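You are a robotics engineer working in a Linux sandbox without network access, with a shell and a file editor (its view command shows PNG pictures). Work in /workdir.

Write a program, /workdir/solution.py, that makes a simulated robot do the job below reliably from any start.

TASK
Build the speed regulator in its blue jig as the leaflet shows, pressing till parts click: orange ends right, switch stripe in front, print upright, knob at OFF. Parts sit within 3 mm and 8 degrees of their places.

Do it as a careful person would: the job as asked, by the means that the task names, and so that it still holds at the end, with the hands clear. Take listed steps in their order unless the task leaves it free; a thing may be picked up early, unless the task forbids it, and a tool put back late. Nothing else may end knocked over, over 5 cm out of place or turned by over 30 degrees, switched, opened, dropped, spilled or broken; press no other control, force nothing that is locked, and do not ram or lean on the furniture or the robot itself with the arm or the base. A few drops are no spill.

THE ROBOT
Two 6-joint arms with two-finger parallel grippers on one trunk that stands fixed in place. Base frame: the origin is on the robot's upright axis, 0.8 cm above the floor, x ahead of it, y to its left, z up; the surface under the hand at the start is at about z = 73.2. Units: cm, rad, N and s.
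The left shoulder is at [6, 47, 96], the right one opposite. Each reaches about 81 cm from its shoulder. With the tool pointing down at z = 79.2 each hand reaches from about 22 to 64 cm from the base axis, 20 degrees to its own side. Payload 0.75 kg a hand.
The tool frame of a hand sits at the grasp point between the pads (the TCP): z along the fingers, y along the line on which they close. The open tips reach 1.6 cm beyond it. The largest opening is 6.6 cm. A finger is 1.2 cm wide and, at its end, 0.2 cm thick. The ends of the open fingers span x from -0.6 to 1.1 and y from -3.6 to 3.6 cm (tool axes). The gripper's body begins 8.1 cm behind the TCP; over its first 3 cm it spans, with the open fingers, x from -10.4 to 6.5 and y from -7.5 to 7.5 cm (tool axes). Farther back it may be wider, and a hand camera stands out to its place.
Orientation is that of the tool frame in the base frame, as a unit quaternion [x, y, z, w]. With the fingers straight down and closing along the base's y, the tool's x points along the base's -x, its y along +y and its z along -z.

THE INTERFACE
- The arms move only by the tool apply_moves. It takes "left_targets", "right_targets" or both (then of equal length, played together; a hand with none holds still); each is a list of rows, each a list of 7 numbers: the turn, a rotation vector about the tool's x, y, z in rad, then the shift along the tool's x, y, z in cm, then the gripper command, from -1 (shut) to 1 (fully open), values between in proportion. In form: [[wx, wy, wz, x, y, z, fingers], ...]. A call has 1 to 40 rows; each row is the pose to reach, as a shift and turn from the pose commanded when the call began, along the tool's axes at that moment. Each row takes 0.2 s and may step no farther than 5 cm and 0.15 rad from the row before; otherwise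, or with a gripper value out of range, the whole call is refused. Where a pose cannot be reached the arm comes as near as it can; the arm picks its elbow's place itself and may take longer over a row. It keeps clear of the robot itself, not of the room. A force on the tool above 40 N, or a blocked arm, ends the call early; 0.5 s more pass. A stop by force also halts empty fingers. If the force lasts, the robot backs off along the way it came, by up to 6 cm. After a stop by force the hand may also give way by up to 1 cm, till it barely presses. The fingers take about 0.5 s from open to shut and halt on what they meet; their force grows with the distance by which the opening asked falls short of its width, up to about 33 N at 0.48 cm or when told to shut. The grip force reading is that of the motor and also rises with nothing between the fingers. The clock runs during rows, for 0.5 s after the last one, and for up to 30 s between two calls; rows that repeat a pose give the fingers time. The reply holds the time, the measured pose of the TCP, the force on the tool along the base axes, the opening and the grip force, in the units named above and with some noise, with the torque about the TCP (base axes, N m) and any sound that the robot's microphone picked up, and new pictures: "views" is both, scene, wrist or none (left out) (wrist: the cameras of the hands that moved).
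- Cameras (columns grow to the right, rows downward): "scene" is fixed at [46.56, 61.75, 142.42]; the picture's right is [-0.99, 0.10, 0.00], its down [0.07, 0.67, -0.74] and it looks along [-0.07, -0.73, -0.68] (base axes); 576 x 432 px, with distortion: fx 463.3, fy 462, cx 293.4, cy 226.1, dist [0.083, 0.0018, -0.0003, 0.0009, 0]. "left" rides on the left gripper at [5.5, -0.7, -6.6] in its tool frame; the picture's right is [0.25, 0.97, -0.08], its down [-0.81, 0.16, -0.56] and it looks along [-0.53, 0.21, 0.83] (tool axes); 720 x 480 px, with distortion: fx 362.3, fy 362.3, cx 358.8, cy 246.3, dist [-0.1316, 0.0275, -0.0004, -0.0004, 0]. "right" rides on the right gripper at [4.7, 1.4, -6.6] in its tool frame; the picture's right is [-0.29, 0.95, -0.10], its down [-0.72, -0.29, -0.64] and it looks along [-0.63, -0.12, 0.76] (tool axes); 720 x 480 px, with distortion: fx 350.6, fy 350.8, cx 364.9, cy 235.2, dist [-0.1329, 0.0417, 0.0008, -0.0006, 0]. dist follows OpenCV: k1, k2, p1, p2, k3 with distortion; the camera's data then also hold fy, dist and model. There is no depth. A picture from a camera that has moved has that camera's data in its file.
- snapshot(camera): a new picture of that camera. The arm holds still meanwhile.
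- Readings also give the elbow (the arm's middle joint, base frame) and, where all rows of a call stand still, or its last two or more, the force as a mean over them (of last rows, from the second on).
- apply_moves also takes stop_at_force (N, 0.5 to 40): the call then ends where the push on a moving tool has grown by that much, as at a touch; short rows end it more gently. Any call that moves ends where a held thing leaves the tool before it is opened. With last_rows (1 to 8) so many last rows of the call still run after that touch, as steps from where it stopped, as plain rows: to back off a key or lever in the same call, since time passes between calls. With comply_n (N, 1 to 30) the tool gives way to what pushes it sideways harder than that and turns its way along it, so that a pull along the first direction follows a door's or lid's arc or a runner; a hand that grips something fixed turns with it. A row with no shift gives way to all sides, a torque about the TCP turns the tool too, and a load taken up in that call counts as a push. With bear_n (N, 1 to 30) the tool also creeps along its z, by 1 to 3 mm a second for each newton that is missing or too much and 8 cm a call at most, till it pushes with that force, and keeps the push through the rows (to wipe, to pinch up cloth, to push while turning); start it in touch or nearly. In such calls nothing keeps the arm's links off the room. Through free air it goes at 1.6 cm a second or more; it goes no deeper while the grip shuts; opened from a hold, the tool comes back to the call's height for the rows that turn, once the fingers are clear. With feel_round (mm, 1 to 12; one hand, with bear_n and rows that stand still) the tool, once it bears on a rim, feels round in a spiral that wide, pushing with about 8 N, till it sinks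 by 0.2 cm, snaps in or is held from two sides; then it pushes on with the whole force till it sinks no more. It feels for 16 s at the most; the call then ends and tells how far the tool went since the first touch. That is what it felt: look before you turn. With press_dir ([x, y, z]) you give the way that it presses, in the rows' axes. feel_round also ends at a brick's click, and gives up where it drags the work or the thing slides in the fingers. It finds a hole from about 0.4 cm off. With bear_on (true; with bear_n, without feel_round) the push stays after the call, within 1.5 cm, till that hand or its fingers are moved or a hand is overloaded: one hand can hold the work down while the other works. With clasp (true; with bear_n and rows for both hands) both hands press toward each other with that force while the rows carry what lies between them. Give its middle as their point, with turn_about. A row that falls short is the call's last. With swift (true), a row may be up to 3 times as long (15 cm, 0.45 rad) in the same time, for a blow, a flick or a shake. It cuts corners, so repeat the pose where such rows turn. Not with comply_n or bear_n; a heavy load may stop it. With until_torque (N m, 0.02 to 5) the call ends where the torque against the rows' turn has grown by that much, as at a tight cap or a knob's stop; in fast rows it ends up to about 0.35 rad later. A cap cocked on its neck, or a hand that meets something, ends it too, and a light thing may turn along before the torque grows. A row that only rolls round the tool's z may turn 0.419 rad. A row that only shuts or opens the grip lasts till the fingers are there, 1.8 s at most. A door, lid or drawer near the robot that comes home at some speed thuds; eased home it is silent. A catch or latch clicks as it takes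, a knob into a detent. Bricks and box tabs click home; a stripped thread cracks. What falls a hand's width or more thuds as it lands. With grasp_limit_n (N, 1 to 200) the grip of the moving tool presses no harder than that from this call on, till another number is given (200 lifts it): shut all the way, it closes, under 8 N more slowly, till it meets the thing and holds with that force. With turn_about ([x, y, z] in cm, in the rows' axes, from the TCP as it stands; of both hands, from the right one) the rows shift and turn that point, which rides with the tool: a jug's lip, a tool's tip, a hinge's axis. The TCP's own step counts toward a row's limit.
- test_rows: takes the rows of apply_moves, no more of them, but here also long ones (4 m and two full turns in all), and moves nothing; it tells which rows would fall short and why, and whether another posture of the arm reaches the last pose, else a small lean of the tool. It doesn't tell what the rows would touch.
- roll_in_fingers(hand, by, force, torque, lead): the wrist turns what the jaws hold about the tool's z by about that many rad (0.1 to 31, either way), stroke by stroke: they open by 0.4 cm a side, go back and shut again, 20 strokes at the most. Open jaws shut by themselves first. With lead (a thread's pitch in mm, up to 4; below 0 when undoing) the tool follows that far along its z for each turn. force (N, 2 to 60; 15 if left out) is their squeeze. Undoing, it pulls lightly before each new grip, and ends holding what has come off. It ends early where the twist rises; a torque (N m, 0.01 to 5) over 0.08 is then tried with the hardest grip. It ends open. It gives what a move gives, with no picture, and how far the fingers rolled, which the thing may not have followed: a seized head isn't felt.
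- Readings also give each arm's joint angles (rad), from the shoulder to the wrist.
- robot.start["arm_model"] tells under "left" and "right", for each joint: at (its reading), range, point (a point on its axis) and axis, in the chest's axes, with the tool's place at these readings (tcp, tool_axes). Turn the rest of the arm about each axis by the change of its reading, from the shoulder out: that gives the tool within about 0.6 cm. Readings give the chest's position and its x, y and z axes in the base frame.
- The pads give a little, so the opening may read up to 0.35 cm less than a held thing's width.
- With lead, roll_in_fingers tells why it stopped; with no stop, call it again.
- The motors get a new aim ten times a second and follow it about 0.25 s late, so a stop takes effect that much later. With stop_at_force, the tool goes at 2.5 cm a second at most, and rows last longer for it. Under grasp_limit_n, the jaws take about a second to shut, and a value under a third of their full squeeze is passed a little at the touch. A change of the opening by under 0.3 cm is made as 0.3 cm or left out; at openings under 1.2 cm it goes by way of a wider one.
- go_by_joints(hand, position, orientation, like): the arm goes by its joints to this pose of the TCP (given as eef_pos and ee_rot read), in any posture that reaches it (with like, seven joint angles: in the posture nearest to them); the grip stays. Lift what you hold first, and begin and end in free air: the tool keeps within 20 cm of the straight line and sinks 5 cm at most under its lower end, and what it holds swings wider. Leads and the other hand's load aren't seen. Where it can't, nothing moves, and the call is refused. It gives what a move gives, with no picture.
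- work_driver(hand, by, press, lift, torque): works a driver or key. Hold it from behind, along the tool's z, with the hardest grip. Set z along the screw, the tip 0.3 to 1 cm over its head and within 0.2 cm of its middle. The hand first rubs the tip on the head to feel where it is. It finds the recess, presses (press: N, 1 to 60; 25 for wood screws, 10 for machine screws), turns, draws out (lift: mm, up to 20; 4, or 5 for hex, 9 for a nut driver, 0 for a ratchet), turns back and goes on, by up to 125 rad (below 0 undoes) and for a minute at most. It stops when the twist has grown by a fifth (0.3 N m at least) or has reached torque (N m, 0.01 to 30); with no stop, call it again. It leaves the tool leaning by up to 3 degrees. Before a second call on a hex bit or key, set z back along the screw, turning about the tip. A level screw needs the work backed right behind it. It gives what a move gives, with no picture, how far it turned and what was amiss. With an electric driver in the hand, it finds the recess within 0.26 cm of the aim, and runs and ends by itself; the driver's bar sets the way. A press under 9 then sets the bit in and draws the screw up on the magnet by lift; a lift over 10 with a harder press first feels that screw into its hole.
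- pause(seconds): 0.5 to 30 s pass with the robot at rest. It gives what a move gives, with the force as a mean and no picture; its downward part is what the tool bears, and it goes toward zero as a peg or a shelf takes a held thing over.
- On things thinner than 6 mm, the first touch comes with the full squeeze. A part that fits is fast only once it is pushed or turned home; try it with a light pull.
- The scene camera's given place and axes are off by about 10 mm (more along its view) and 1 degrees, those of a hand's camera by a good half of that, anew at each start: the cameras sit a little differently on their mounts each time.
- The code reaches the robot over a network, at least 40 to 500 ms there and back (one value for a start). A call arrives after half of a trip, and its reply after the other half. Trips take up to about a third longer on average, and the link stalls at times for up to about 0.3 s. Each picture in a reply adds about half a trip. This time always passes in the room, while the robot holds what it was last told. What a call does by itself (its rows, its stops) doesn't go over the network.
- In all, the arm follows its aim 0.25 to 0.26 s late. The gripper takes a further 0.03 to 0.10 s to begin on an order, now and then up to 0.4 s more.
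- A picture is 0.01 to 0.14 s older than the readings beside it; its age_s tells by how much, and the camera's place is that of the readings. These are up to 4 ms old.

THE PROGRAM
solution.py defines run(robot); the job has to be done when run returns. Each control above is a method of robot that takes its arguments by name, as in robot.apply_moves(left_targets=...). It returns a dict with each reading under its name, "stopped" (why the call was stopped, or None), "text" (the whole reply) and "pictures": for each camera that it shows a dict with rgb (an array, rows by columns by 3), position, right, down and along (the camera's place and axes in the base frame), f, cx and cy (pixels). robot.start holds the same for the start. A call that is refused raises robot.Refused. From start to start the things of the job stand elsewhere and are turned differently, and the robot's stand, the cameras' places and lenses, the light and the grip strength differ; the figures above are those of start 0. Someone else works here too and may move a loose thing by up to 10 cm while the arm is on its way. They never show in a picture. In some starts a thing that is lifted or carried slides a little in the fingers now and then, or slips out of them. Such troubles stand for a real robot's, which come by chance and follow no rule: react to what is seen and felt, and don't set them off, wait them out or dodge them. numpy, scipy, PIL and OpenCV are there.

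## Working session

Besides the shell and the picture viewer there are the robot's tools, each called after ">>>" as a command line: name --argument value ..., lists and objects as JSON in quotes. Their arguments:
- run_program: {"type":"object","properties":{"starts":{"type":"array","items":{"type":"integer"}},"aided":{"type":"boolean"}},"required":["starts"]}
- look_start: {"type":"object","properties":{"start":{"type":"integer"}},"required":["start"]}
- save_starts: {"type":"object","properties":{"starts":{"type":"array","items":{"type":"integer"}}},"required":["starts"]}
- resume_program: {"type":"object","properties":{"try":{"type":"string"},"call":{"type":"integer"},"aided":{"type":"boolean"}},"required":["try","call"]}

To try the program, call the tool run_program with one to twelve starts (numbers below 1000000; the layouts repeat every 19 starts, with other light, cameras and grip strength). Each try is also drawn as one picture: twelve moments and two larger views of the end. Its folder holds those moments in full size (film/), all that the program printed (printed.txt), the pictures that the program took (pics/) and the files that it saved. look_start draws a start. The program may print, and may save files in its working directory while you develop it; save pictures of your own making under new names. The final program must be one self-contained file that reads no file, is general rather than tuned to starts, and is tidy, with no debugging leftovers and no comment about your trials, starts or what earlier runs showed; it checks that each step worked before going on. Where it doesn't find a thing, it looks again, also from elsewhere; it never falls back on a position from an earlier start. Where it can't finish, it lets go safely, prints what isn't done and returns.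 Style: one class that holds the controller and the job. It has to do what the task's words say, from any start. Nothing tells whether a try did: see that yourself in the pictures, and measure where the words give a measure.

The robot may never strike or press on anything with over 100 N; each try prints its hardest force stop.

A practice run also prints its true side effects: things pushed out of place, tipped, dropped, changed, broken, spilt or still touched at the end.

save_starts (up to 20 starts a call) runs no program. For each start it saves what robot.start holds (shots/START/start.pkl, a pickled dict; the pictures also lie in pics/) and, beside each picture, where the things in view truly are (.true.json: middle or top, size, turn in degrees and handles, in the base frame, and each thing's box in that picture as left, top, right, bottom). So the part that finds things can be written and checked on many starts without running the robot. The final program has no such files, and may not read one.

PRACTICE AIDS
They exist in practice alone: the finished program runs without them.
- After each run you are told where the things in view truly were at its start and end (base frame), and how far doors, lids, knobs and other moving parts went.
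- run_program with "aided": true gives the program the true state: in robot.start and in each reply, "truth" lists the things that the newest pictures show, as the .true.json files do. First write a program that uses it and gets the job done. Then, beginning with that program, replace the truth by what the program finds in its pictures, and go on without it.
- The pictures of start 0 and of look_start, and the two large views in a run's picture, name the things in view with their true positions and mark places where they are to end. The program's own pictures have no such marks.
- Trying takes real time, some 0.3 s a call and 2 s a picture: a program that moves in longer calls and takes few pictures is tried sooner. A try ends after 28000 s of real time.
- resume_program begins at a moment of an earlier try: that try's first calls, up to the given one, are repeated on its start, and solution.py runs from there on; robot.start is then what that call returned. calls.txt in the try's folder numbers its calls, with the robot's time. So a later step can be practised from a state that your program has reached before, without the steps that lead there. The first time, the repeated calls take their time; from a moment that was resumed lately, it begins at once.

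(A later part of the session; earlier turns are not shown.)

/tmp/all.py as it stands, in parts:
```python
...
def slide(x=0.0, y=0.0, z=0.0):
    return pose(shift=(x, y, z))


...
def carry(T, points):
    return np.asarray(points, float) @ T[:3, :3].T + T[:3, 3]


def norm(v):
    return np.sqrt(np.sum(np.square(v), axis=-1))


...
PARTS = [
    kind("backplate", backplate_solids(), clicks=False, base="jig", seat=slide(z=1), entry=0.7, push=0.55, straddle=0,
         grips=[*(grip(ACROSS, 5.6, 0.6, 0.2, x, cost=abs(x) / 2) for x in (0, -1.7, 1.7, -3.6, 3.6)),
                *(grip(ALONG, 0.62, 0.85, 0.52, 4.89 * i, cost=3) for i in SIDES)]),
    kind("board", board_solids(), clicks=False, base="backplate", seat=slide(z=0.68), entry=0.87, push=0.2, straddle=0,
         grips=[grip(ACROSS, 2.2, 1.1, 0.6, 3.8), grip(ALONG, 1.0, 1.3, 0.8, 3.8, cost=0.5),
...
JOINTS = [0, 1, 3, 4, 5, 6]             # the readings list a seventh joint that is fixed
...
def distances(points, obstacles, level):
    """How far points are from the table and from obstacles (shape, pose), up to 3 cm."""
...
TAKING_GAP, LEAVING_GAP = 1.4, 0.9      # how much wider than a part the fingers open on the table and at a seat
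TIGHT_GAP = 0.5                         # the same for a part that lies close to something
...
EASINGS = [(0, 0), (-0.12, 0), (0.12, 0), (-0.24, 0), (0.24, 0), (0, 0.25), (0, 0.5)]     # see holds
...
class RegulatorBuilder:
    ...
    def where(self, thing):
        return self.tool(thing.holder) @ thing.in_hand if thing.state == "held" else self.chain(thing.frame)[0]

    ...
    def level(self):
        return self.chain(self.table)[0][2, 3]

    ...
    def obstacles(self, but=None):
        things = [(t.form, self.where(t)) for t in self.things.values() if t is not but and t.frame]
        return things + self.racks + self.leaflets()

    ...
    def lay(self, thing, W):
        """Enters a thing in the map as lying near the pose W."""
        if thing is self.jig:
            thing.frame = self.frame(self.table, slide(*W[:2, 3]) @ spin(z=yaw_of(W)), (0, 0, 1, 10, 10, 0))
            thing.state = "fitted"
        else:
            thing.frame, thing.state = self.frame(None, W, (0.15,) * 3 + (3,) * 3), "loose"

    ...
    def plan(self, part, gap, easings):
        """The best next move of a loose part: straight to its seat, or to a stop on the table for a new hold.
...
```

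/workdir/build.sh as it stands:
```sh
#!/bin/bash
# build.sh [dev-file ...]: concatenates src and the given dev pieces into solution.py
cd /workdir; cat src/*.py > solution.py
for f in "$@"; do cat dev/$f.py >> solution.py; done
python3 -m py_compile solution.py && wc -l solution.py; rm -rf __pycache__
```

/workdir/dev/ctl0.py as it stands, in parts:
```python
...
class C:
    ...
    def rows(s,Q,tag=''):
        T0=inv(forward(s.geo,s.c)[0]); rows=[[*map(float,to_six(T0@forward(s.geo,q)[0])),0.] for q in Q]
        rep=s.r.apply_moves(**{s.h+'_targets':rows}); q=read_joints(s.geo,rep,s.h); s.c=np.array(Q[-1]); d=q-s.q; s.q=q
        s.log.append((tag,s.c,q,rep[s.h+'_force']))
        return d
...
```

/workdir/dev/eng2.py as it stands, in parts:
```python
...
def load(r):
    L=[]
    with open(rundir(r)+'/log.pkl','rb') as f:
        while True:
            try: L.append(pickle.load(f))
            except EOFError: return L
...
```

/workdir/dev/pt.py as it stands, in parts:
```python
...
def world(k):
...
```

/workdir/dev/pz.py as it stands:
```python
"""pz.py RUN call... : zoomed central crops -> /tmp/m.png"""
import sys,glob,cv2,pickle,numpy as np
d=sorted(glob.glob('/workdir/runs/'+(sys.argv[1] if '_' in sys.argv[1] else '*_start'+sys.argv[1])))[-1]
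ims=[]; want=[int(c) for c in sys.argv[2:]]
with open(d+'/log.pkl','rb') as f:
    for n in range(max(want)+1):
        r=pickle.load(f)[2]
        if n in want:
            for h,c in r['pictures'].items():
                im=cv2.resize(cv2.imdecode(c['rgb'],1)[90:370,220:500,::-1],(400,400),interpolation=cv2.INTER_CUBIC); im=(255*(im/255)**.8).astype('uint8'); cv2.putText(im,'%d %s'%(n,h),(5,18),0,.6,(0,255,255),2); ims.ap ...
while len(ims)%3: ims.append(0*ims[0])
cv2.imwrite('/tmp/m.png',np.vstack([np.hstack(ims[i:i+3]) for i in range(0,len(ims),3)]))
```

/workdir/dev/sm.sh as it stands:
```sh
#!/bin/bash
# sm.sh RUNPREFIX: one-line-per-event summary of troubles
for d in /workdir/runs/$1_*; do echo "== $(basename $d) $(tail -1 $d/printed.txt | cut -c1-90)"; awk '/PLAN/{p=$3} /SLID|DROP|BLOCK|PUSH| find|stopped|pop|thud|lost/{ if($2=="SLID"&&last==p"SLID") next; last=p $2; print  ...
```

```bash
cat /tmp/bash_jobs.1000/e65a4ea9e712/std{out,err}; cd /workdir/dev; export OMP_NUM_THREADS=1 OPENBLAS_NUM_THREADS=1; (python3 sv.py new 0 & python3 sv.py new 1; wait); python3 sv.py new
```

```text
jig     0.3 true [0.41 0.53 0.58 0.61 0.77] false [0.01 0.05 0.05 0.11] []
cover   0.36 true [0.47 0.52 0.54 0.57 0.81] false [0.28 0.31 0.31 0.33] []
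backpl  0.33 true [0.51 0.56 0.56 0.59 0.69] false [0.09 0.11 0.12 0.15] []
board   0.15 true [0.33 0.35 0.36 0.38 0.47] false [0.07 0.09 0.12 0.16] []
red ca  0.38 true [0.72 0.73 0.76 0.77 0.82] false [0.17 0.19 0.19 0.23] []
yellow  0.38 true [0.72 0.77 0.78 0.79 0.83] false [0.19 0.29 0.29 0.37] []
blue c  0.4 true [0.68 0.72 0.72 0.74 0.8 ] false [0.03 0.18 0.18 0.24] []
switch  0.24 true [0.2  0.24 0.33 0.39 0.51] false [0.18 0.25 0.26 0.3 ] ['224', '318', '225']
knob    0.3 true [0.27 0.35 0.39 0.42 0.55] false [0.26 0.33 0.38 0.43] ['214', '302', '318', '229', '301', '317']
../src/p_see.py:47:        thing.fit = fit
../src/p_see.py:77:        part.fit = fit
../src/p_see.py:246:            if self.find(part, [view], least=part.fit.score * part.fit.agreement + 0.05 if found else 0) or found:
../src/r_job.py:14:        self.read_markings(view, part, part.fit.T)
../src/r_job.py:204:            self.fit(plan.arm, plan.seat)

real	15m25.107s
user	30m5.775s
sys	0m7.098s
Still running in the background as job /tmp/bash_jobs.1000/f76565c05ad9 (pid 10015).
```

```bash
tail -n 9 /tmp/bash_jobs.1000/f76565c05ad9/stdout; cat /tmp/bash_jobs.1000/f76565c05ad9/stderr
```

```text
jig     0.3 true [0.41 0.53 0.58 0.61 0.77] false [0.01 0.05 0.05 0.11] []
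cover   0.36 true [0.66 0.66 0.66 0.72 0.85] false [0.29 0.31 0.31 0.33] []
backpl  0.33 true [0.58 0.59 0.59 0.62 0.74] false [0.09 0.1  0.1  0.12] []
board   0.15 true [0.35 0.35 0.36 0.39 0.48] false [0.06 0.08 0.08 0.15] []
red ca  0.38 true [0.73 0.75 0.76 0.77 0.82] false [0.15 0.16 0.16 0.17] []
yellow  0.38 true [0.78 0.78 0.8  0.8  0.84] false [0.22 0.31 0.39 0.45] []
blue c  0.4 true [0.69 0.72 0.73 0.74 0.82] false [0.   0.   0.   0.02] []
switch  0.24 true [0.34 0.38 0.41 0.45 0.57] false [0.19 0.25 0.26 0.26] []
knob    0.3 true [0.41 0.41 0.46 0.5  0.58] false [0.34 0.38 0.39 0.41] ['214', '318']
```

```bash
cd /workdir; ./build.sh rec dbg; for d in runs/*; do awk -v r=${d: -3} '/PLAN/{p=$3; k++} /left the tool/{pend=$1" "substr(p,1,3)" plan"k" row"$6; next} {if(pend&&$0!~/TESTDROP/) printf "%s:%s; ", r,pend; pend=""}' $d/trace.txt; done
```

```text
2029 solution.py
201:134 red plan5 row12; 202:86 boa plan3 row10; 208:33 bac plan1 row34; 208:50 boa plan3 row8; 208:64 boa plan4 row5; 223:174 yel plan7 row5; 227:37 bac plan1 row8; 233:143 red plan5 row3; 234:472 swi plan20 row8; 235:80 boa plan3 row4; 235:227 blu plan10 row19; 239:199 yel plan11 row5; 242:54 bac plan2 row7; 242:97 boa plan4 row7; 243:36 bac plan1 row3; 303:94 boa plan3 row9; 303:110 boa plan4 row4; 312:130 boa plan6 row6; 320:90 boa plan6 row5; 
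```

>>> run_program --starts '[324,325,326,327,328,329,330,331,332,333,334,335]' --aided false

```text
start 324: the program ran to its end; ended at 614 s after 330 calls; force stops 0; side effects: none; picture: runs/030_start324/film.png
truly, at the start (base frame, cm): regulator backplate middle [41.4, 36.6, 75.4], turned -94.0 degrees; circuit board middle [53.1, 34.5, 76.7], turned -86.0 degrees; yellow capacitor middle [46.0, -1.6, 75.3], turned -95.0 degrees; red capacitor middle [60.1, -13.2, 75.4], turned 111.0 degrees; blue capacitor middle [44.4, -7.1, 75.5], turned 98.0 degrees; rotary switch middle [56.4, -16.6, 76.6], turned -32.0 degrees; regulator cover middle [55.2, -4.0, 75.8], turned -92.0 degrees; regulator knob middle [37.7, -4.3, 75.4], turned -75.0 degrees; regulator leaflet middle [79.2, 11.3, 87.8], turned -100.0 degrees
truly, at the end (base frame, cm): regulator backplate middle [51.3, 13.0, 76.4], turned -80.0 degrees; regulator cover middle [51.3, 13.0, 77.9], turned -80.0 degrees; regulator knob middle [51.4, 12.9, 80.1], turned -80.0 degrees
The speed regulator is built.
real 635 cpu 58 clicks 6

start 325: the program ran to its end; ended at 584 s after 315 calls; force stops 0; side effects: none; picture: runs/030_start325/film.png
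truly, at the start (base frame, cm): regulator backplate middle [52.5, 37.6, 75.0], turned 93.0 degrees; circuit board middle [58.8, -1.4, 73.9], turned -72.0 degrees; yellow capacitor middle [37.2, 3.6, 73.8], turned 73.0 degrees; red capacitor middle [42.5, 10.0, 73.9], turned 119.0 degrees; blue capacitor middle [57.3, -11.1, 74.0], turned -65.0 degrees; rotary switch middle [52.9, -15.5, 75.0], turned -104.0 degrees; regulator cover middle [36.4, 28.5, 74.2], turned 60.0 degrees; regulator knob middle [65.0, -18.2, 73.9], turned -88.0 degrees; regulator leaflet middle [76.6, 28.2, 86.3], turned -79.0 degrees
truly, at the end (base frame, cm): regulator backplate middle [51.8, 16.3, 74.8], turned -76.0 degrees; regulator cover middle [51.8, 16.3, 76.3], turned -76.0 degrees; regulator knob middle [51.8, 16.2, 78.6], turned -76.0 degrees
The speed regulator is built.
real 582 cpu 59 clicks 6

start 326: the program ran to its end; ended at 620 s after 316 calls; force stops 0; side effects: none; picture: runs/030_start326/film.png
truly, at the start (base frame, cm): regulator backplate middle [33.9, 15.2, 74.8], turned -67.0 degrees; circuit board middle [58.1, 29.4, 75.9], turned -99.0 degrees; yellow capacitor middle [36.9, -9.1, 74.8], turned 116.0 degrees; red capacitor middle [42.6, -10.1, 74.9], turned 90.0 degrees; blue capacitor middle [43.5, 0.5, 75.0], turned -61.0 degrees; rotary switch middle [37.9, -13.9, 76.0], turned -57.0 degrees; regulator cover middle [57.5, -10.5, 75.2], turned -87.0 degrees; regulator knob middle [67.9, -18.8, 74.9], turned -72.0 degrees
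truly, at the end (base frame, cm): regulator backplate middle [52.0, 10.5, 75.8], turned -85.0 degrees; regulator cover middle [52.0, 10.5, 77.3], turned -85.0 degrees; regulator knob middle [52.1, 10.5, 79.6], turned -85.0 degrees
The speed regulator is built.
real 627 cpu 60 clicks 6

start 327: the program ran to its end; ended at 800 s after 391 calls; force stops 0; side effects: none; picture: runs/030_start327/film.png
truly, at the start (base frame, cm): regulator backplate middle [39.7, 19.0, 74.0], turned -60.0 degrees; circuit board middle [60.2, 22.8, 75.3], turned -91.0 degrees; yellow capacitor middle [48.3, -8.5, 73.9], turned -125.0 degrees; red capacitor middle [65.8, -16.6, 74.0], turned 84.0 degrees; blue capacitor middle [32.6, -11.8, 74.1], turned -120.0 degrees; rotary switch middle [51.6, -26.7, 75.2], turned -100.0 degrees; regulator cover middle [55.4, -12.5, 74.4], turned -96.0 degrees; regulator knob middle [40.6, -11.4, 74.0], turned -65.0 degrees
truly, at the end (base frame, cm): regulator backplate middle [52.8, 2.9, 75.0], turned -91.0 degrees; regulator cover middle [52.8, 2.9, 76.5], turned -91.0 degrees; regulator knob middle [52.8, 3.0, 78.7], turned -92.0 degrees
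The speed regulator is built.
real 715 cpu 65 clicks 6

start 328: the program ran to its end; ended at 569 s after 287 calls; force stops 0; side effects: none; picture: runs/030_start328/film.png
truly, at the start (base frame, cm): regulator backplate middle [53.5, 35.2, 75.5], turned 108.0 degrees; circuit board middle [44.8, 37.7, 74.4], turned 102.0 degrees; yellow capacitor middle [37.7, 7.0, 74.3], turned -100.0 degrees; red capacitor middle [57.3, -12.2, 74.4], turned 102.0 degrees; blue capacitor middle [35.1, -4.4, 74.5], turned -83.0 degrees; rotary switch middle [47.8, -18.0, 75.5], turned -70.0 degrees; regulator cover middle [53.5, -2.4, 74.7], turned -76.0 degrees; regulator knob middle [43.7, 6.2, 74.4], turned -87.0 degrees; regulator leaflet middle [74.8, 20.8, 86.8], turned -92.0 degrees
truly, at the end (base frame, cm): regulator backplate middle [49.5, 13.4, 75.3], turned -79.0 degrees; regulator cover middle [49.5, 13.4, 76.8], turned -79.0 degrees; regulator knob middle [49.4, 13.4, 79.1], turned -78.0 degrees
The speed regulator is built.
real 574 cpu 53 clicks 6

start 329: the program ran to its end; ended at 711 s after 381 calls; force stops 1, the hardest at 44 N; side effects: none; picture: runs/030_start329/film.png
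truly, at the start (base frame, cm): regulator backplate middle [41.3, 25.7, 75.2], turned -63.0 degrees; circuit board middle [60.7, 21.1, 76.5], turned -100.0 degrees; yellow capacitor middle [40.0, -10.9, 75.1], turned 58.0 degrees; red capacitor middle [43.1, -15.9, 75.2], turned 122.0 degrees; blue capacitor middle [35.9, -9.5, 75.3], turned -119.0 degrees; rotary switch middle [43.2, -28.0, 76.4], turned -69.0 degrees; regulator cover middle [54.0, -15.3, 75.6], turned -74.0 degrees; regulator knob middle [66.8, -30.7, 75.2], turned -97.0 degrees
truly, at the end (base frame, cm): regulator backplate middle [52.4, 2.6, 76.2], turned -93.0 degrees; regulator cover middle [52.4, 2.6, 77.7], turned -93.0 degrees; regulator knob middle [52.5, 2.6, 79.9], turned -95.0 degrees
The speed regulator is built.
real 694 cpu 62 clicks 6

start 330: the program ran to its end; ended at 625 s after 283 calls; force stops 0; side effects: none; picture: runs/030_start330/film.png
truly, at the start (base frame, cm): regulator backplate middle [64.0, 11.6, 76.8], turned -90.0 degrees; circuit board middle [47.9, 10.5, 75.8], turned -74.0 degrees; yellow capacitor middle [37.9, -22.9, 75.7], turned 60.0 degrees; red capacitor middle [48.8, -36.6, 75.8], turned -136.0 degrees; blue capacitor middle [51.9, -18.0, 75.9], turned -68.0 degrees; rotary switch middle [34.8, -34.9, 76.9], turned -83.0 degrees; regulator cover middle [62.4, -25.5, 76.1], turned -113.0 degrees; regulator knob middle [42.9, -22.4, 75.8], turned -111.0 degrees
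truly, at the end (base frame, cm): regulator backplate middle [51.6, -8.6, 76.7], turned -104.0 degrees; circuit board middle [51.6, -8.5, 77.5], turned -104.0 degrees; red capacitor middle [52.2, -6.3, 77.7], turned 77.0 degrees; regulator cover middle [51.6, -8.6, 78.3], turned -104.0 degrees; regulator knob middle [51.6, -8.5, 80.5], turned -102.0 degrees
The speed regulator is built.
real 601 cpu 52 clicks 6

start 331: the program ran to its end; ended at 570 s after 273 calls; force stops 0; side effects: none; picture: runs/030_start331/film.png
truly, at the start (base frame, cm): regulator backplate middle [65.4, 14.5, 76.6], turned -105.0 degrees; circuit board middle [47.7, 19.3, 75.4], turned -121.0 degrees; yellow capacitor middle [37.4, -3.9, 75.3], turned -141.0 degrees; red capacitor middle [52.9, -31.2, 75.4], turned -96.0 degrees; blue capacitor middle [51.2, -38.1, 75.5], turned 96.0 degrees; rotary switch middle [38.1, -21.7, 76.5], turned -86.0 degrees; regulator cover middle [54.7, -23.6, 75.7], turned -105.0 degrees; regulator knob middle [41.9, -12.5, 75.4], turned -92.0 degrees
truly, at the end (base frame, cm): regulator backplate middle [54.4, -4.9, 76.3], turned -99.0 degrees; circuit board middle [54.3, -5.0, 77.1], turned -98.0 degrees; yellow capacitor middle [54.9, -1.3, 77.2], turned -98.0 degrees; regulator cover middle [54.4, -4.9, 77.9], turned -99.0 degrees; regulator knob middle [54.3, -5.0, 80.1], turned -100.0 degrees
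The speed regulator is built.
real 592 cpu 52 clicks 6

start 332: the program ran to its end; ended at 661 s after 368 calls; force stops 0; side effects: none; picture: runs/030_start332/film.png
truly, at the start (base frame, cm): regulator backplate middle [36.7, 12.0, 74.6], turned -83.0 degrees; circuit board middle [53.3, 25.4, 75.9], turned -82.0 degrees; yellow capacitor middle [39.2, 4.7, 74.5], turned -80.0 degrees; red capacitor middle [34.7, -12.6, 74.6], turned -65.0 degrees; blue capacitor middle [36.2, -16.9, 74.7], turned -102.0 degrees; rotary switch middle [41.3, -16.4, 75.8], turned -96.0 degrees; regulator cover middle [60.7, -12.2, 75.0], turned -78.0 degrees; regulator knob middle [50.1, -19.7, 74.6], turned -74.0 degrees
truly, at the end (base frame, cm): regulator backplate middle [49.0, 4.6, 75.6], turned -82.0 degrees; regulator cover middle [49.0, 4.6, 77.1], turned -82.0 degrees; regulator knob middle [49.0, 4.6, 79.4], turned -81.0 degrees
The speed regulator is built.
real 667 cpu 73 clicks 6

start 333: the program ran to its end; ended at 767 s after 367 calls; force stops 0; side effects: none; picture: runs/030_start333/film.png
truly, at the start (base frame, cm): regulator backplate middle [40.5, 19.0, 74.7], turned -53.0 degrees; circuit board middle [57.2, 27.5, 76.0], turned -87.0 degrees; yellow capacitor middle [46.6, -4.5, 74.7], turned -60.0 degrees; red capacitor middle [46.6, -18.9, 74.8], turned 89.0 degrees; blue capacitor middle [45.8, -12.9, 74.9], turned 116.0 degrees; rotary switch middle [43.9, -28.0, 75.9], turned -73.0 degrees; regulator cover middle [57.3, -13.5, 75.1], turned -67.0 degrees; regulator knob middle [69.1, -17.6, 74.8], turned -57.0 degrees
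truly, at the end (base frame, cm): regulator backplate middle [51.4, 7.1, 75.7], turned -87.0 degrees; regulator cover middle [51.4, 7.1, 77.2], turned -87.0 degrees; regulator knob middle [51.5, 7.0, 79.5], turned -85.0 degrees
The speed regulator is built.
real 700 cpu 61 clicks 6

start 334: the program ran to its end; ended at 861 s after 442 calls; force stops 1, the hardest at 45 N; side effects: none; picture: runs/030_start334/film.png
truly, at the start (base frame, cm): regulator backplate middle [43.3, 11.3, 75.7], turned -69.0 degrees; circuit board middle [60.2, 22.9, 77.0], turned -91.0 degrees; yellow capacitor middle [35.3, 1.3, 75.6], turned -67.0 degrees; red capacitor middle [57.6, -30.0, 75.7], turned 59.0 degrees; blue capacitor middle [48.0, -21.2, 75.8], turned -75.0 degrees; rotary switch middle [42.7, -23.2, 76.9], turned -58.0 degrees; regulator cover middle [61.2, -13.6, 76.1], turned -105.0 degrees; regulator knob middle [51.9, -19.1, 75.7], turned -145.0 degrees
truly, at the end (base frame, cm): regulator backplate middle [53.0, 3.0, 76.7], turned -91.0 degrees; regulator cover middle [53.0, 3.0, 78.2], turned -91.0 degrees; regulator knob middle [53.1, 3.0, 80.5], turned -92.0 degrees
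The speed regulator is built.
real 821 cpu 79 clicks 6

start 335: the program ran to its end; ended at 700 s after 307 calls; force stops 0; side effects: none; picture: runs/030_start335/film.png
truly, at the start (base frame, cm): regulator backplate middle [62.0, 15.5, 75.5], turned -116.0 degrees; circuit board middle [64.6, -18.9, 74.4], turned -108.0 degrees; yellow capacitor middle [45.2, -23.1, 74.2], turned -107.0 degrees; red capacitor middle [38.9, -17.6, 74.3], turned 111.0 degrees; blue capacitor middle [52.1, -18.0, 74.4], turned 115.0 degrees; rotary switch middle [46.2, -31.5, 75.5], turned -105.0 degrees; regulator cover middle [49.2, 16.7, 74.7], turned -107.0 degrees; regulator knob middle [57.6, -37.5, 74.3], turned -99.0 degrees
truly, at the end (base frame, cm): regulator backplate middle [52.6, -5.0, 75.3], turned -100.0 degrees; circuit board middle [52.6, -5.0, 76.1], turned -100.0 degrees; yellow capacitor middle [53.3, -1.3, 76.1], turned 81.0 degrees; red capacitor middle [53.0, -2.7, 76.2], turned -99.0 degrees; regulator cover middle [52.6, -5.0, 76.8], turned -100.0 degrees; regulator knob middle [52.6, -5.0, 79.0], turned -101.0 degrees
The speed regulator is built.
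real 650 cpu 57 clicks 6
```

```bash
cd /workdir; dev/sm.sh 030 10 | grep -v 'find.*False'; for r in 329 334; do grep -v '\.track' runs/030_start$r/trace.txt | grep -B12 -A8 'stopped.*force' | cut -c1-200; echo; done
```

```text
== 030_start324 real 635 cpu 58 clicks 6
backplate: 27  find backpl True 0.65 at[40.80 29.85 .77] up[.00 .00 1.00] z[-.00 .00] yaw -94
switch: 234    !! None {'heard': 'pop'} w 1.89
switch: 238 PUSH switch left lean -0
== 030_start325 real 582 cpu 59 clicks 6
blue: 144  find blue c True 0.83 at[57.63 -11.31 .35] up[-.01 -.01 1.00] z[-.01 .00] yaw 114
blue: 146  find blue c True 0.81 at[57.79 -10.76 .96] up[.00 .00 1.00] z[.00 -.00] yaw 115
== 030_start326 real 627 cpu 60 clicks 6
cover: 215  find cover True 0.86 at[56.45 -10.32 1.20] up[.00 -.00 1.00] z[.00 .00] yaw -87
== 030_start327 real 715 cpu 65 clicks 6
board: 73  find board True 0.57 at[37.04 -2.37 .95] up[.00 .00 1.00] z[-.00 .00] yaw -29
switch: 272   SLID 0.43 [-.2 -.4 -.6][.03 -.01 -.07] -> [-.2 -.3 -.2][.05 -.01 -.02]
== 030_start328 real 574 cpu 53 clicks 6
board: 51  find board True 0.54 at[38.84 39.18 .95] up[-.00 .00 1.00] z[.00 .00] yaw 110
== 030_start329 real 694 cpu 62 clicks 6
blue: 232 PUSH blue capacitor right lean 25
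blue: 246    !! stopped in row 3 (right hand): the force on the tool passed its limit at 44 N (the readings are from after the stop
blue: 250 PUSH blue capacitor right lean 25
knob: 325  find knob True 0.56 at[76.21 -28.53 .86] up[-.00 .00 1.00] z[-.00 -.00] yaw -102
== 030_start330 real 601 cpu 52 clicks 6
== 030_start331 real 592 cpu 52 clicks 6
== 030_start332 real 667 cpu 73 clicks 6
red: 120   SLID 0.36 [.7 -2.2 -.7][-.02 -.01 -.21] -> [.1 -.3 -.0][.06 .00 -.05]
blue: 189   SLID 0.43 [.1 -2.2 .0][.07 -.01 -.40] -> [-.1 -.5 .1][.10 .01 -.03]
knob: 325   SLID 0.89 [-.1 -.1 4.0][-.07 .03 -.28] -> [.2 .2 3.9][-.10 .08 -.02]
== 030_start333 real 700 cpu 61 clicks 6
board: 57    !! stopped in row 7 (left hand): the held thing left the tool; the commanded pose is now the measured one {} w 0.0
board: 59   DROPPED board
board: 61  find board True 0.48 at[56.83 22.30 2.04] up[-.23 .03 .97] z[.02 -.23] yaw -80
== 030_start334 real 821 cpu 79 clicks 6
yellow: 89   SLID 0.12 [.1 -.0 .1][-.01 -.03 .01] -> [.0 .0 .0][.00 .00 .00]
yellow: 108 PUSH yellow capacitor left lean 10
yellow: 126 PUSH yellow capacitor left lean 10
yellow: 142    !! stopped in row 3 (left hand): the force on the tool passed its limit at 45 N (the readings are from after the stop)
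yellow: 150  find yellow True 0.42 at[52.84 6.99 3.02] up[.05 -.11 .99] z[-.11 -.05] yaw 87
yellow: 153  find yellow True 0.43 at[52.95 7.03 3.01] up[.00 -.46 .89] z[-.46 .04] yaw 85
switch: 298   SLID 0.60 [-.0 -.2 .5][-.00 .01 -.12] -> [.1 -.0 .1][-.04 .02 -.02]
cover: 339  find cover True 0.79 at[52.97 -11.31 1.20] up[.00 -.00 1.00] z[.00 .00] yaw -104
== 030_start335 real 650 cpu 57 clicks 6
board: 82    !! stopped in row 7 (right hand): the held thing left the tool; the commanded pose is now the measured one {} w 0.0
board: 84   DROPPED board
board: 89  find board True 0.42 at[62.97 -19.77 1.62] up[.03 -.01 1.00] z[.02 .03] yaw -114
221     nudge [-.4 .0 -.4][.07 -.04 .18] [-.04 -.02 -.37] F [-2 -1 2] w 1.87
222     nudge [-.2 .3 -.3][-.01 .01 .17] [.05 .06 -.01] F [-3 -2 5] w 1.87
227   press False 13/-.03 19/-.04 23/-.05 30/-.06 33/-.06 [-.0 .2 -.5][-.04 .07 .11] [2 3 33]
229     grip [-.3 .4 -.7][-.09 -.01 .17]  F [-3 -3 0] w 2.89
232   track blue c True 0.87 0.64 0.70 [1.9 -.6 -.1][.01 -.07 -.01]
232  CHECK blue capacitor None False [1.5 -.2 -.6][-.04 .03 .09]
232 PUSH blue capacitor right lean 25
234   track blue c True 0.49 0.77 1.00 [3.5 .1 1.8][.06 .05 .07]
235     grip tip[-.34 .16 3.85]  F [1 1 2] w 0.0
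238   descend x3  [-.07 -.06 -.11]
239     nudge tip[-.21 .09 2.27] [-.06 -.07 -.41] F [-3 -2 1] w 0.0
240     nudge tip[-.27 .14 2.20] [.06 .05 -.07] F [-4 -4 4] w 0.0
246    !! stopped in row 3 (right hand): the force on the tool passed its limit at 44 N (the readings are from after the stop); the commanded pose is now the measured one {} w 0.0
246   press False 12/-.04 18/-.08 24/-.18 31/-.19 34/-.20 4/-.00 tip[-.24 .15 2.20] [-3 -2 3]
250   track blue c True 0.58 0.70 1.00 [-.3 .3 1.0][-.10 .05 -.02]
250  CHECK blue capacitor None False [2.1 .3 .2][-.06 .06 .06]
250 PUSH blue capacitor right lean 25
252   track blue c True 0.72 0.82 1.00 [.2 -.1 .9][-.03 .04 -.06]
253     grip tip[-.41 .44 4.32]  F [2 2 1] w 0.0
258   descend x5  [.07 .06 -.00]
259     nudge tip[-.39 .28 2.47] [.01 -.02 -.32] F [0 0 1] w 0.0

115   descend x4  [-.04 .11 -.00]
116     nudge tip[.26 .14 1.78] [-.04 .02 -.49] F [1 -1 2] w 0.0
117     nudge tip[.31 .14 1.62] [-.00 -.05 -.16] F [-4 4 4] w 0.0
122   press False 14/-.03 18/-.05 25/-.06 25/-.06 38/-.09 tip[.36 .17 1.53] [4 -1 38]
126   track yellow True 0.70 0.74 0.95 [-.7 .1 -.1][.01 .07 -.05]
126  CHECK yellow capacitor None False [-2.0 -.7 -1.1][-.02 -.05 -.26]
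126 PUSH yellow capacitor left lean 10
128   track yellow True 0.58 0.70 0.93 [-.3 -.3 .0][-.01 .09 -.03]
129     grip tip[.33 .59 3.49]  F [-6 5 -0] w 0.0
132   descend x3  [-.09 -.05 .07]
133     nudge tip[.43 .10 1.96] [-.03 .00 -.39] F [-1 1 1] w 0.0
134     nudge tip[.46 .13 1.66] [.03 -.02 -.30] F [0 -1 1] w 0.0
142    !! stopped in row 3 (left hand): the force on the tool passed its limit at 45 N (the readings are from after the stop); the commanded pose is now the measured one {} w 0.0
142   press False 13/-.05 17/-.06 25/-.08 32/-.10 31/-.10 31/-.10 35/-.11 5/.04 tip[.53 -.08 1.69] [-4 3 -0]
146   track backpl True 0.65 0.47 0.29 [-.1 -.2 .1][-.09 .14 .02]
146   track board True 0.69 0.70 0.93 [-.3 -.1 -1.2][-.15 .13 .02]
146   track yellow True 0.68 0.57 0.95 [-.6 .8 -.7][-.18 .18 .06]
146  CHECK yellow capacitor None False [-2.3 -.4 -1.1][-.05 -.03 -.29]
146 NO PLAN yellow capacitor at[52.59 7.02 2.36] up[.01 -.04 1.00] z[.04 .01] yaw -92
146 PLAN yellow capacitor at[52.59 7.02 2.36] up[.01 -.04 1.00] z[.04 .01] yaw -92 left cost 5.5 w 2.0 lean 12 seat
148   track jig True 0.90 0.59 0.29 [-.0 .0 -.1][.14 .15 .02]
```

```bash
cd /workdir/dev; sed -n '/PLAN yellow/,/PLAN red/p' ../runs/030_start334/trace.txt | grep -v '\.track' | cut -c1-150 | awk '$1<116 || $1>147'; python3 pz.py 030_start334 84 89 95 108 146 153
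```

```text
81 PLAN yellow capacitor at[34.85 1.66 .76] up[-.00 -.00 1.00] z[-.00 .00] yaw 113 left cost 2.1 w 2.0 lean 12 seat
83   track yellow True 0.91 0.94 1.00 [-.2 .5 -.0][.03 -.03 -.07]
85   track yellow True 0.79 0.93 1.00 [-.1 .4 -.4][-.01 .02 -.05]
86   descend x1  [-.08 .04 .10]
87     nudge tipz 0.41 [-.13 .05 -.76] F [-1 1 2] w 3.38
88     grip tipz 0.21  F [4 -6 10] w 1.87
89   SLID 0.12 [.1 -.0 .1][-.01 -.03 .01] -> [.0 .0 .0][.00 .00 .00]
92   load
95   descend x3  [.06 .01 .09]
96   load
97     nudge [-.2 .2 -.1][-.01 -.02 .40] [-.08 -.01 -.44] F [1 -1 1] w 1.87
98     nudge [-.1 .0 -.1][.05 .02 .26] [.04 -.06 -.13] F [1 0 1] w 1.87
103   press False 9/-.26 14/-.28 18/-.30 29/-.36 34/-.37 [.1 -.1 -.2][.12 -.01 -.11] [7 -7 32]
105     grip [.7 -.6 -.2][.42 .25 .76]  F [-5 4 -0] w 2.89
108   track yellow True 0.68 0.74 0.97 [-2.4 -.8 -1.1][-.12 -.09 -.04]
108  CHECK yellow capacitor None False [-.6 -.9 -1.0][.02 -.08 -.11]
108 PUSH yellow capacitor left lean 10
110   track yellow True 0.63 0.69 0.92 [-.2 1.7 -.6][-.10 .13 -.22]
111     grip tip[.40 -.06 3.29]  F [-5 4 0] w 0.0
115   descend x4  [-.04 .11 -.00]
148   track jig True 0.90 0.59 0.29 [-.0 .0 -.1][.14 .15 .02]
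148   track backpl None 0.29 0.43 0.26 [.4 .4 -.2][.00 .04 -.13]
148   track board True 0.70 0.61 0.89 [-.5 -.3 -1.3][.02 .22 .02]
148   track yellow True 0.58 0.62 0.96 [.4 1.9 .3][-.06 .04 .11]
150   track backpl True 0.73 0.54 0.19 [.4 .7 .1][-.07 .12 -.01]
150   track board True 0.74 0.62 0.63 [-.1 .1 -1.2][-.13 .10 .01]
150   track yellow None 0.15 0.58 0.95 [-1.1 -.3 -.0][.04 .08 .03]
150   marks True [.0 .0 .0 1.0] turned
150  find yellow True 0.42 at[52.84 6.99 3.02] up[.05 -.11 .99] z[-.11 -.05] yaw 87
153   track board True 0.78 0.73 0.88 [.1 -.3 -.9][-.12 .06 -.00]
153   track yellow True 0.52 0.70 1.00 [-5.6 -3.2 -1.2][.22 -.13 -.27]
153   marks True [-1.0 .0 .0 1.0] turned
153  find yellow True 0.43 at[52.95 7.03 3.01] up[.00 -.46 .89] z[-.46 .04] yaw 85
155   track backpl True 0.74 0.69 0.39 [-.0 -.2 .1][-.01 .13 .01]
155   track board True 0.80 0.59 0.62 [.1 -.1 -1.0][-.08 .11 .01]
155   track yellow True 0.50 0.77 0.99 [11.9 .3 -1.3][.01 .20 -.06]
155  find yellow False 0.35 
155  EXAMINED at[52.92 7.02 2.85] up[.02 -.29 .96] z[-.29 .01] yaw 84 
155 PLAN yellow capacitor at[52.92 7.02 2.85] up[.02 -.29 .96] z[-.29 .01] yaw 84 left cost 3.1 w 0.7 lean 24 seat
157   track yellow True 0.63 0.79 0.99 [3.1 .2 -.7][.03 .02 -.03]
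159   track yellow True 0.49 0.78 0.99 [1.0 .3 -.5][.01 .01 .00]
160   descend x1  [.08 -.03 .14]
161     nudge tip[.07 .41 1.18] [.01 -.07 -.45] F [1 -1 0] w 2.05
162     grip tip[.06 .38 1.13]  F [-0 2 1] w 0.6
163   load 0.61 [.1 -.3 -.0][.02 -.00 -.01] -> [.0 -.2 -.0][.01 -.01 -.01]
165   load
169   descend x4  [-.02 .06 .05]
170   load
170   track board True 0.74 0.72 0.74 [.2 -.1 .1][-.12 -.07 -.02]
171     nudge [-.0 -.3 -.0][.03 -.02 .34] [.05 -.03 -.45] F [-0 1 2] w 0.57
172     nudge [-.2 -.1 -.0][-.05 -.13 .09] [.11 -.08 -.25] F [1 -1 4] w 0.57
173    !! None {'heard': 'snap'} w 0.57
173   press True 15/-.18 [-.6 -.2 .0][-.04 -.09 -.09] [5 -4 13]
175     grip [-.9 -.3 -.1][-.09 -.10 .02]  F [4 -4 0] w 1.59
178   track yellow None 0.35 0.79 0.98 [-1.5 1.9 -7.6][.16 -.03 .17]
178  CHECK yellow capacitor None True [-.6 -.2 .1][-.04 -.09 -.09]
178 PLAN red capacitor at[57.22 -29.71 .86] up[-.00 -.00 1.00] z[-.00 .00] yaw 58 right cost 5.1 w 2.0 lean 4 stop [28 2] up[.00 -.00 1.00]
```

View /tmp/m.png

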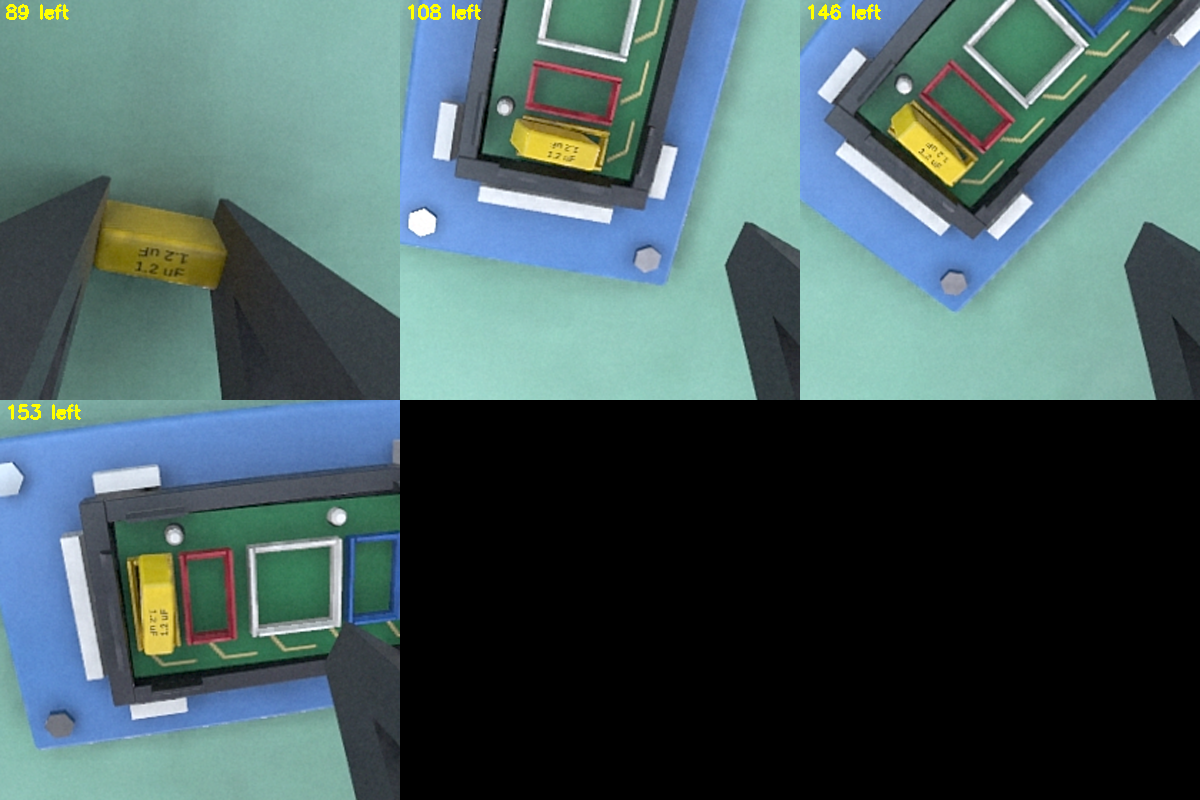

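```bash
cd /workdir/dev; export OMP_NUM_THREADS=1 OPENBLAS_NUM_THREADS=1; cat > raw.py <<'EOF'
from eng2 import *
L=load(sys.argv[1]); prev={}
for n in range(int(sys.argv[2]),int(sys.argv[3])+1):
    name,kw,r=L[n]
    if name!='apply_moves': continue
    h=list(kw)[0].split('_')[0]; rows=np.array(kw[h+'_targets']); R=Rotation.from_quat(r[h+'_ee_rot']).as_matrix(); p=np.array(r[h+'_eef_pos']); q=np.array(r[h+'_joint angles'])[JOINTS]
    print(n,h[0],len(rows),'t %.1f'%r['time_s'],'cmd',(R@rows[-1,3:6]).round(2),'moved',(p-prev.get(h,(p,q))[0]).round(2),'dq',((q-prev.get(h,(p,q))[1])*1000).round(0),'F',r[h+'_force'],r['text'].split('\n')[0][:60] if r['stopped'] else ''); prev[h]=p,q
print(q)
EOF
python3 raw.py 030_start334 84 107
```

```text
84 l 7 t 170.2 cmd [ 1.24 -1.1  -7.72] moved [0. 0. 0.] dq [0. 0. 0. 0. 0. 0.] F [-2.5, 3.9, 0.2] 
86 l 8 t 172.7 cmd [-0.66  0.27 -2.08] moved [-0.13  0.2  -1.6 ] dq [ -2.   9.  37.   9. -46.   1.] F [1.4, -1.2, 1.5] 
87 l 3 t 173.8 cmd [-0.   -0.   -0.49] moved [-0.13  0.03 -0.77] dq [  0.  10.   7.   0. -13.   0.] F [-0.7, 1.4, 1.5] 
88 l 4 t 175.6 cmd [0. 0. 0.] moved [-0.07  0.03 -0.21] dq [  0.  11. -10.   4.   8.   0.] F [3.6, -5.5, 9.5] 
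90 l 4 t 177.1 cmd [ 0.31 -0.69  4.01] moved [ 0.1  -0.14  1.8 ] dq [  0. -28.  -7.   1.  26.   0.] F [2.1, -4.0, -1.9] 
91 l 26 t 182.9 cmd [-19.54   0.87   1.51] moved [18.03  6.87  2.26] dq [-370.  -27.  -11.  201. -284. 2303.] F [-6.5, 4.7, 0.7] 
93 l 8 t 185.9 cmd [-0.43 -0.23 -1.45] moved [-0.17 -0.17 -1.38] dq [  2.  21.   5.   4. -21.  -9.] F [-7.5, 4.9, 0.9] 
94 l 9 t 188.3 cmd [ 0.16 -0.05  0.26] moved [ 0.18 -0.15  0.45] dq [ 2. -5. -1.  0. -7.  2.] F [2.3, -1.6, 0.3] 
95 l 9 t 190.7 cmd [ 0.03  0.03 -0.01] moved [0.13 0.08 0.06] dq [ -2.   7. -18.  -4.  16.   0.] F [1.3, -1.7, 1.6] 
97 l 3 t 192.3 cmd [ 0.    0.   -0.35] moved [-0.08 -0.02 -0.44] dq [ 0.  7.  2.  2. -7.  0.] F [1.3, -1.2, 1.4] 
98 l 3 t 193.5 cmd [ 0.   -0.   -0.35] moved [ 0.04 -0.05 -0.13] dq [ 0.  0.  3.  0. -7. -4.] F [1.2, 0.0, 1.1] 
99 l 3 t 194.7 cmd [-0.34  0.35 -1.22] moved [-0.04 -0.01 -0.26] dq [  0.   0.  11.   3. -12.  -2.] F [-3.6, 2.4, 8.0] 
100 l 3 t 195.9 cmd [-0.34  0.34 -1.22] moved [ 0.   -0.01 -0.02] dq [ 0.  0.  2.  0. -2.  0.] F [-1.6, 1.2, 13.9] 
101 l 3 t 197.0 cmd [-0.34  0.33 -1.21] moved [ 0.   -0.02 -0.03] dq [  0.   5. -14.  -1.  12.   0.] F [-2.4, 1.3, 17.3] 
102 l 3 t 198.2 cmd [-0.33  0.31 -1.17] moved [ 0.01 -0.03 -0.05] dq [ 2.  0.  3. -2. -5.  2.] F [5.9, -4.3, 28.0] 
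103 l 3 t 199.4 cmd [-0.14  0.13 -0.52] moved [ 0.    0.   -0.01] dq [ 0. -5. 11.  0. -9. -2.] F [7.4, -6.9, 32.2] 
104 l 4 t 200.7 cmd [ 1.36 -1.38  6.79] moved [ 0.21 -0.19  0.71] dq [  0.  -5. -14.   2.   7.   2.] F [-4.4, 4.0, -0.2] 
105 l 4 t 202.1 cmd [0. 0. 0.] moved [ 0.03 -0.08  0.16] dq [ 0.  0. -6.  0.  4.  0.] F [-4.8, 4.3, -0.1] 
106 l 5 t 203.7 cmd [ 0.57 -0.38  4.8 ] moved [ 0.29 -0.17  2.6 ] dq [  0. -23. -40.  -6.  48.  14.] F [4.8, -2.6, -2.0] 
107 l 2 t 204.7 cmd [-0.1   1.15  2.39] moved [-0.15  0.93  2.55] dq [-11. -61.  33.   0.  35. -12.] F [5.7, -4.3, -1.6] 
[0.628 0.986 0.689 0.237 1.286 2.133]
```

```bash
cd /workdir/dev; export OMP_NUM_THREADS=1 OPENBLAS_NUM_THREADS=1; cat > t1.py <<'EOF'
from eng2 import *
out=[]
for r in sorted(os.listdir('../runs')):
    if not r.startswith(tuple(sys.argv[1:])): continue
    L=load(r)
    for l in open('../runs/%s/trace.txt'%r):
        w=l.split()
        if w[1]=='PLAN': part=w[2]
        if w[1]=='press':
            n=int(w[0]); k=sum('/' in x for x in w)
            if not k or n+2>=len(L) or L[n][2]['stopped']: continue
            h=list(L[n][1])[0].split('_')[0]
            if L[n+1][0]!='apply_moves' or len(L[n+1][1][h+'_targets'])!=4 or L[n+2][0]!='apply_moves' or np.any(np.abs(np.array(L[n+2][1][h+'_targets'])[:,:6])>1e-6): continue
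            def cmd(i): return Rotation.from_quat(L[i][2][h+'_ee_rot']).as_matrix()@np.array(L[i][1][h+'_targets'])[-1,3:6]
            P=lambda i:np.array(L[i][2][h+'_eef_pos']); F=lambda i:np.array(L[i][2][h+'_force'])
            j=n
            while L[j][0]=='apply_moves' and norm(cmd(j)[:2])>.03: j-=1
            if L[j][0]!='apply_moves': j0=j-1
            else: j0=j
            out.append((r[-3:],n,part[:3],np.r_[P(n+1)-P(n),P(n+2)-P(n+1),sum(cmd(i) for i in range(j+1,n+2))[2],F(j0)[2],F(n)[2],F(n+1)[2]],L[n+1][2].get('heard')))
A=np.array([o[3] for o in out]); print(len(A),'relax xyz, open xyz, beyond, Fbefore, Fpress, Fafter'); print(np.percentile(A,[1,10,50,90,99],axis=0).round(2))
for o in out:
    if o[4] or o[3][2]>.45: print(*o[:3],o[3].round(2),o[4])
EOF
python3 t1.py 028 029 030
```

```text
286 relax xyz, open xyz, beyond, Fbefore, Fpress, Fafter
[[-0.07 -0.08 -0.04 -0.17 -0.17 -0.33  0.82  0.57  8.57 -1.68]
 [-0.04 -0.03 -0.01 -0.07 -0.09 -0.16  1.38  2.2  11.9  -0.65]
 [-0.01  0.    0.03  0.01  0.    0.    1.63  4.5  17.3   2.7 ]
 [ 0.02  0.03  0.18  0.12  0.1   0.09  1.82  9.45 23.55  5.85]
 [ 0.07  0.06  0.4   0.24  0.19  0.35  2.07 12.9  31.94  7.54]]
305 99 yel [-0.06 -0.01  0.1   0.1   0.01  0.03  1.45  3.8  30.    2.5 ] pop
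313 262 swi [-0.03 -0.07  0.16  0.07 -0.01 -0.02  1.66  5.2  16.3  -0.3 ] pop
321 140 yel [-0.11  0.04 -0.03 -0.12  0.05  0.04  1.67  2.5  23.3   1.6 ] pop
324 233 swi [ 0.04 -0.02  0.27  0.07  0.04  0.03  1.27  5.2  23.2   0.1 ] pop
326 180 blu [ 0.04 -0.15  0.72  0.15 -0.03  0.06  1.45  5.2  15.5   0.9 ] None
334 103 yel [ 0.21 -0.19  0.71  0.03 -0.08  0.16  1.45  1.1  32.2  -0.2 ] None
```

```bash
cd /workdir/dev; export OMP_NUM_THREADS=1 OPENBLAS_NUM_THREADS=1; cat > t1.py <<'EOF'
import re,os,numpy as np
for r in sorted(os.listdir('../runs')):
    last=None
    for l in open('../runs/%s/trace.txt'%r):
        m=re.match(r'(\d+) PLAN (\w+).*? at\[(\S+) (\S+) .*yaw (\S+)',l)
        if m: last=m; continue
        if ' grip ' in l: last=None
        m=re.match(r'(\d+)  find (\w+).* True .*? at\[(\S+) (\S+) .*yaw (\S+)',l)
        if m and last:
            a,b=(np.array([float(x[3]),float(x[4])]) for x in (last,m)); d=np.linalg.norm(a-b)
            if d>1.2: print('%s %s (%.0f,%.0f)>(%.0f,%.0f) d%.1f R%.0f;'%(r[-3:],m[2][:3],*a,*b,d,np.hypot(b[0]-6,47-abs(b[1]))),end=' ')
            last=None
EOF
python3 t1.py; cat > pt4.py <<'EOF'
"""planner with each far part moved outward"""
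from pt import *
for k in range(int(sys.argv[1]),19,2):
    b=world(k); out=[]
    for kd in PARTS:
        part=b.things[kd.name]; W=b.where(part); bad=n=0; Rs=[]
        for d,a in itertools.product((5,9),np.arange(-1.6,1.7,.4)):
            V=slide(d*np.cos(a),d*np.sin(a))@W; V[2,3]=b.level(); R=np.hypot(V[0,3]-6,47-abs(V[1,3]))
            if R<68 or distances(carry(V,part.form.corners),b.obstacles(part),-np.inf).min()<.5: continue
            b.lay(part,V); n+=1
            if not (b.plan(part,TAKING_GAP,EASINGS[:1]) or b.plan(part,TIGHT_GAP,EASINGS)): bad+=1; Rs.append('%.0f,%.0f:%.0f'%(*V[:2,3],R))
        if bad: out.append('%s(%.0f,%.0f) %d/31 [%s]'%(kd.name[:3],*W[:2,3],bad,' '.join(Rs)))
        b.lay(part,b.where(b.things[part.base])@part.seat)
    print(k,' '.join(out),flush=True)
EOF
echo; python3 pt4.py 0 > /tmp/a.txt & python3 pt4.py 1; wait; cat /tmp/a.txt
```

```text
214 blu (41,12)>(40,14) d1.5 R47; 216 boa (48,11)>(54,14) d7.3 R58; 218 bac (37,12)>(33,17) d5.9 R41; 227 blu (28,3)>(30,10) d7.2 R45; 230 swi (34,12)>(32,14) d2.3 R42; 233 cov (54,-2)>(46,-6) d8.8 R57; 237 red (31,0)>(38,-4) d8.8 R54; 238 blu (46,-13)>(45,-22) d9.4 R46; 239 yel (53,6)>(53,-4) d10.0 R64; 302 red (28,-2)>(35,-6) d8.0 R51; 304 boa (57,-16)>(48,-20) d9.8 R50; 305 bac (41,37)>(40,29) d7.6 R38; 312 boa (32,5)>(38,9) d7.1 R50; 318 boa (32,-3)>(26,-2) d5.6 R49; 324 bac (41,37)>(41,30) d7.0 R39; 327 boa (32,3)>(37,-2) d7.1 R54; 328 boa (45,38)>(39,39) d6.1 R34; 329 kno (67,-31)>(76,-29) d9.8 R73; 334 cov (61,-13)>(53,-11) d8.1 R59; 
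1 cov(55,-4) 1/31 [61,2:71]
3 cov(58,-10) 3/31 [66,-11:71 66,-7:72 64,-4:72] kno(68,-19) 5/31 [76,-22:74 77,-19:76 76,-15:77 74,-12:76 71,-10:75]
5 cov(54,-2) 1/31 [62,-6:69]
7 bac(64,12) 3/31 [70,5:77 72,8:77 73,12:76]
9 cov(61,-12) 10/31 [66,-12:69 65,-10:70 64,-9:70 63,-8:69 69,-16:70 70,-12:73 69,-9:74 67,-6:74 64,-4:72 60,-3:70]
11 cov(61,-14) 1/31 [69,-10:73]
13 
15 boa(63,13) 4/31 [66,5:74 69,7:75 71,10:75 72,13:74]
17 boa(64,-6) 12/31 [69,-8:74 69,-6:76 69,-4:76 68,-2:77 66,-1:76 71,-12:74 73,-9:77 73,-6:79 73,-2:80 71,1:79 68,3:76 64,3:73] red(60,-14) 3/31 [69,-14:71 69,-11:72 67,-8:72]
0 
2 boa(59,-1) 4/31 [63,1:74 67,-5:74 68,-1:77 67,2:76] kno(65,-18) 3/31 [74,-18:74 73,-15:75 71,-12:74]
4 red(66,-17) 8/31 [69,-13:72 68,-12:71 74,-20:73 75,-17:75 74,-13:76 72,-10:76 69,-8:74 66,-8:71]
6 
8 bac(65,14) 3/31 [72,8:76 74,11:77 74,14:76]
10 cov(57,-14) 3/31 [66,-10:70 64,-7:70 61,-5:69] kno(69,-18) 9/31 [74,-18:74 74,-16:75 73,-14:74 77,-21:76 78,-18:78 77,-14:79 75,-11:78 72,-9:76 69,-9:74]
12 boa(65,-19) 2/31 [73,-15:74 71,-12:74]
14 bac(66,11) 5/31 [69,3:77 72,5:79 74,8:79 75,11:78 74,15:75]
16 boa(63,12) 4/31 [67,4:75 70,5:76 72,8:76 72,12:75]
18 boa(63,-14) 3/31 [72,-14:74 71,-10:75 69,-8:75]
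```

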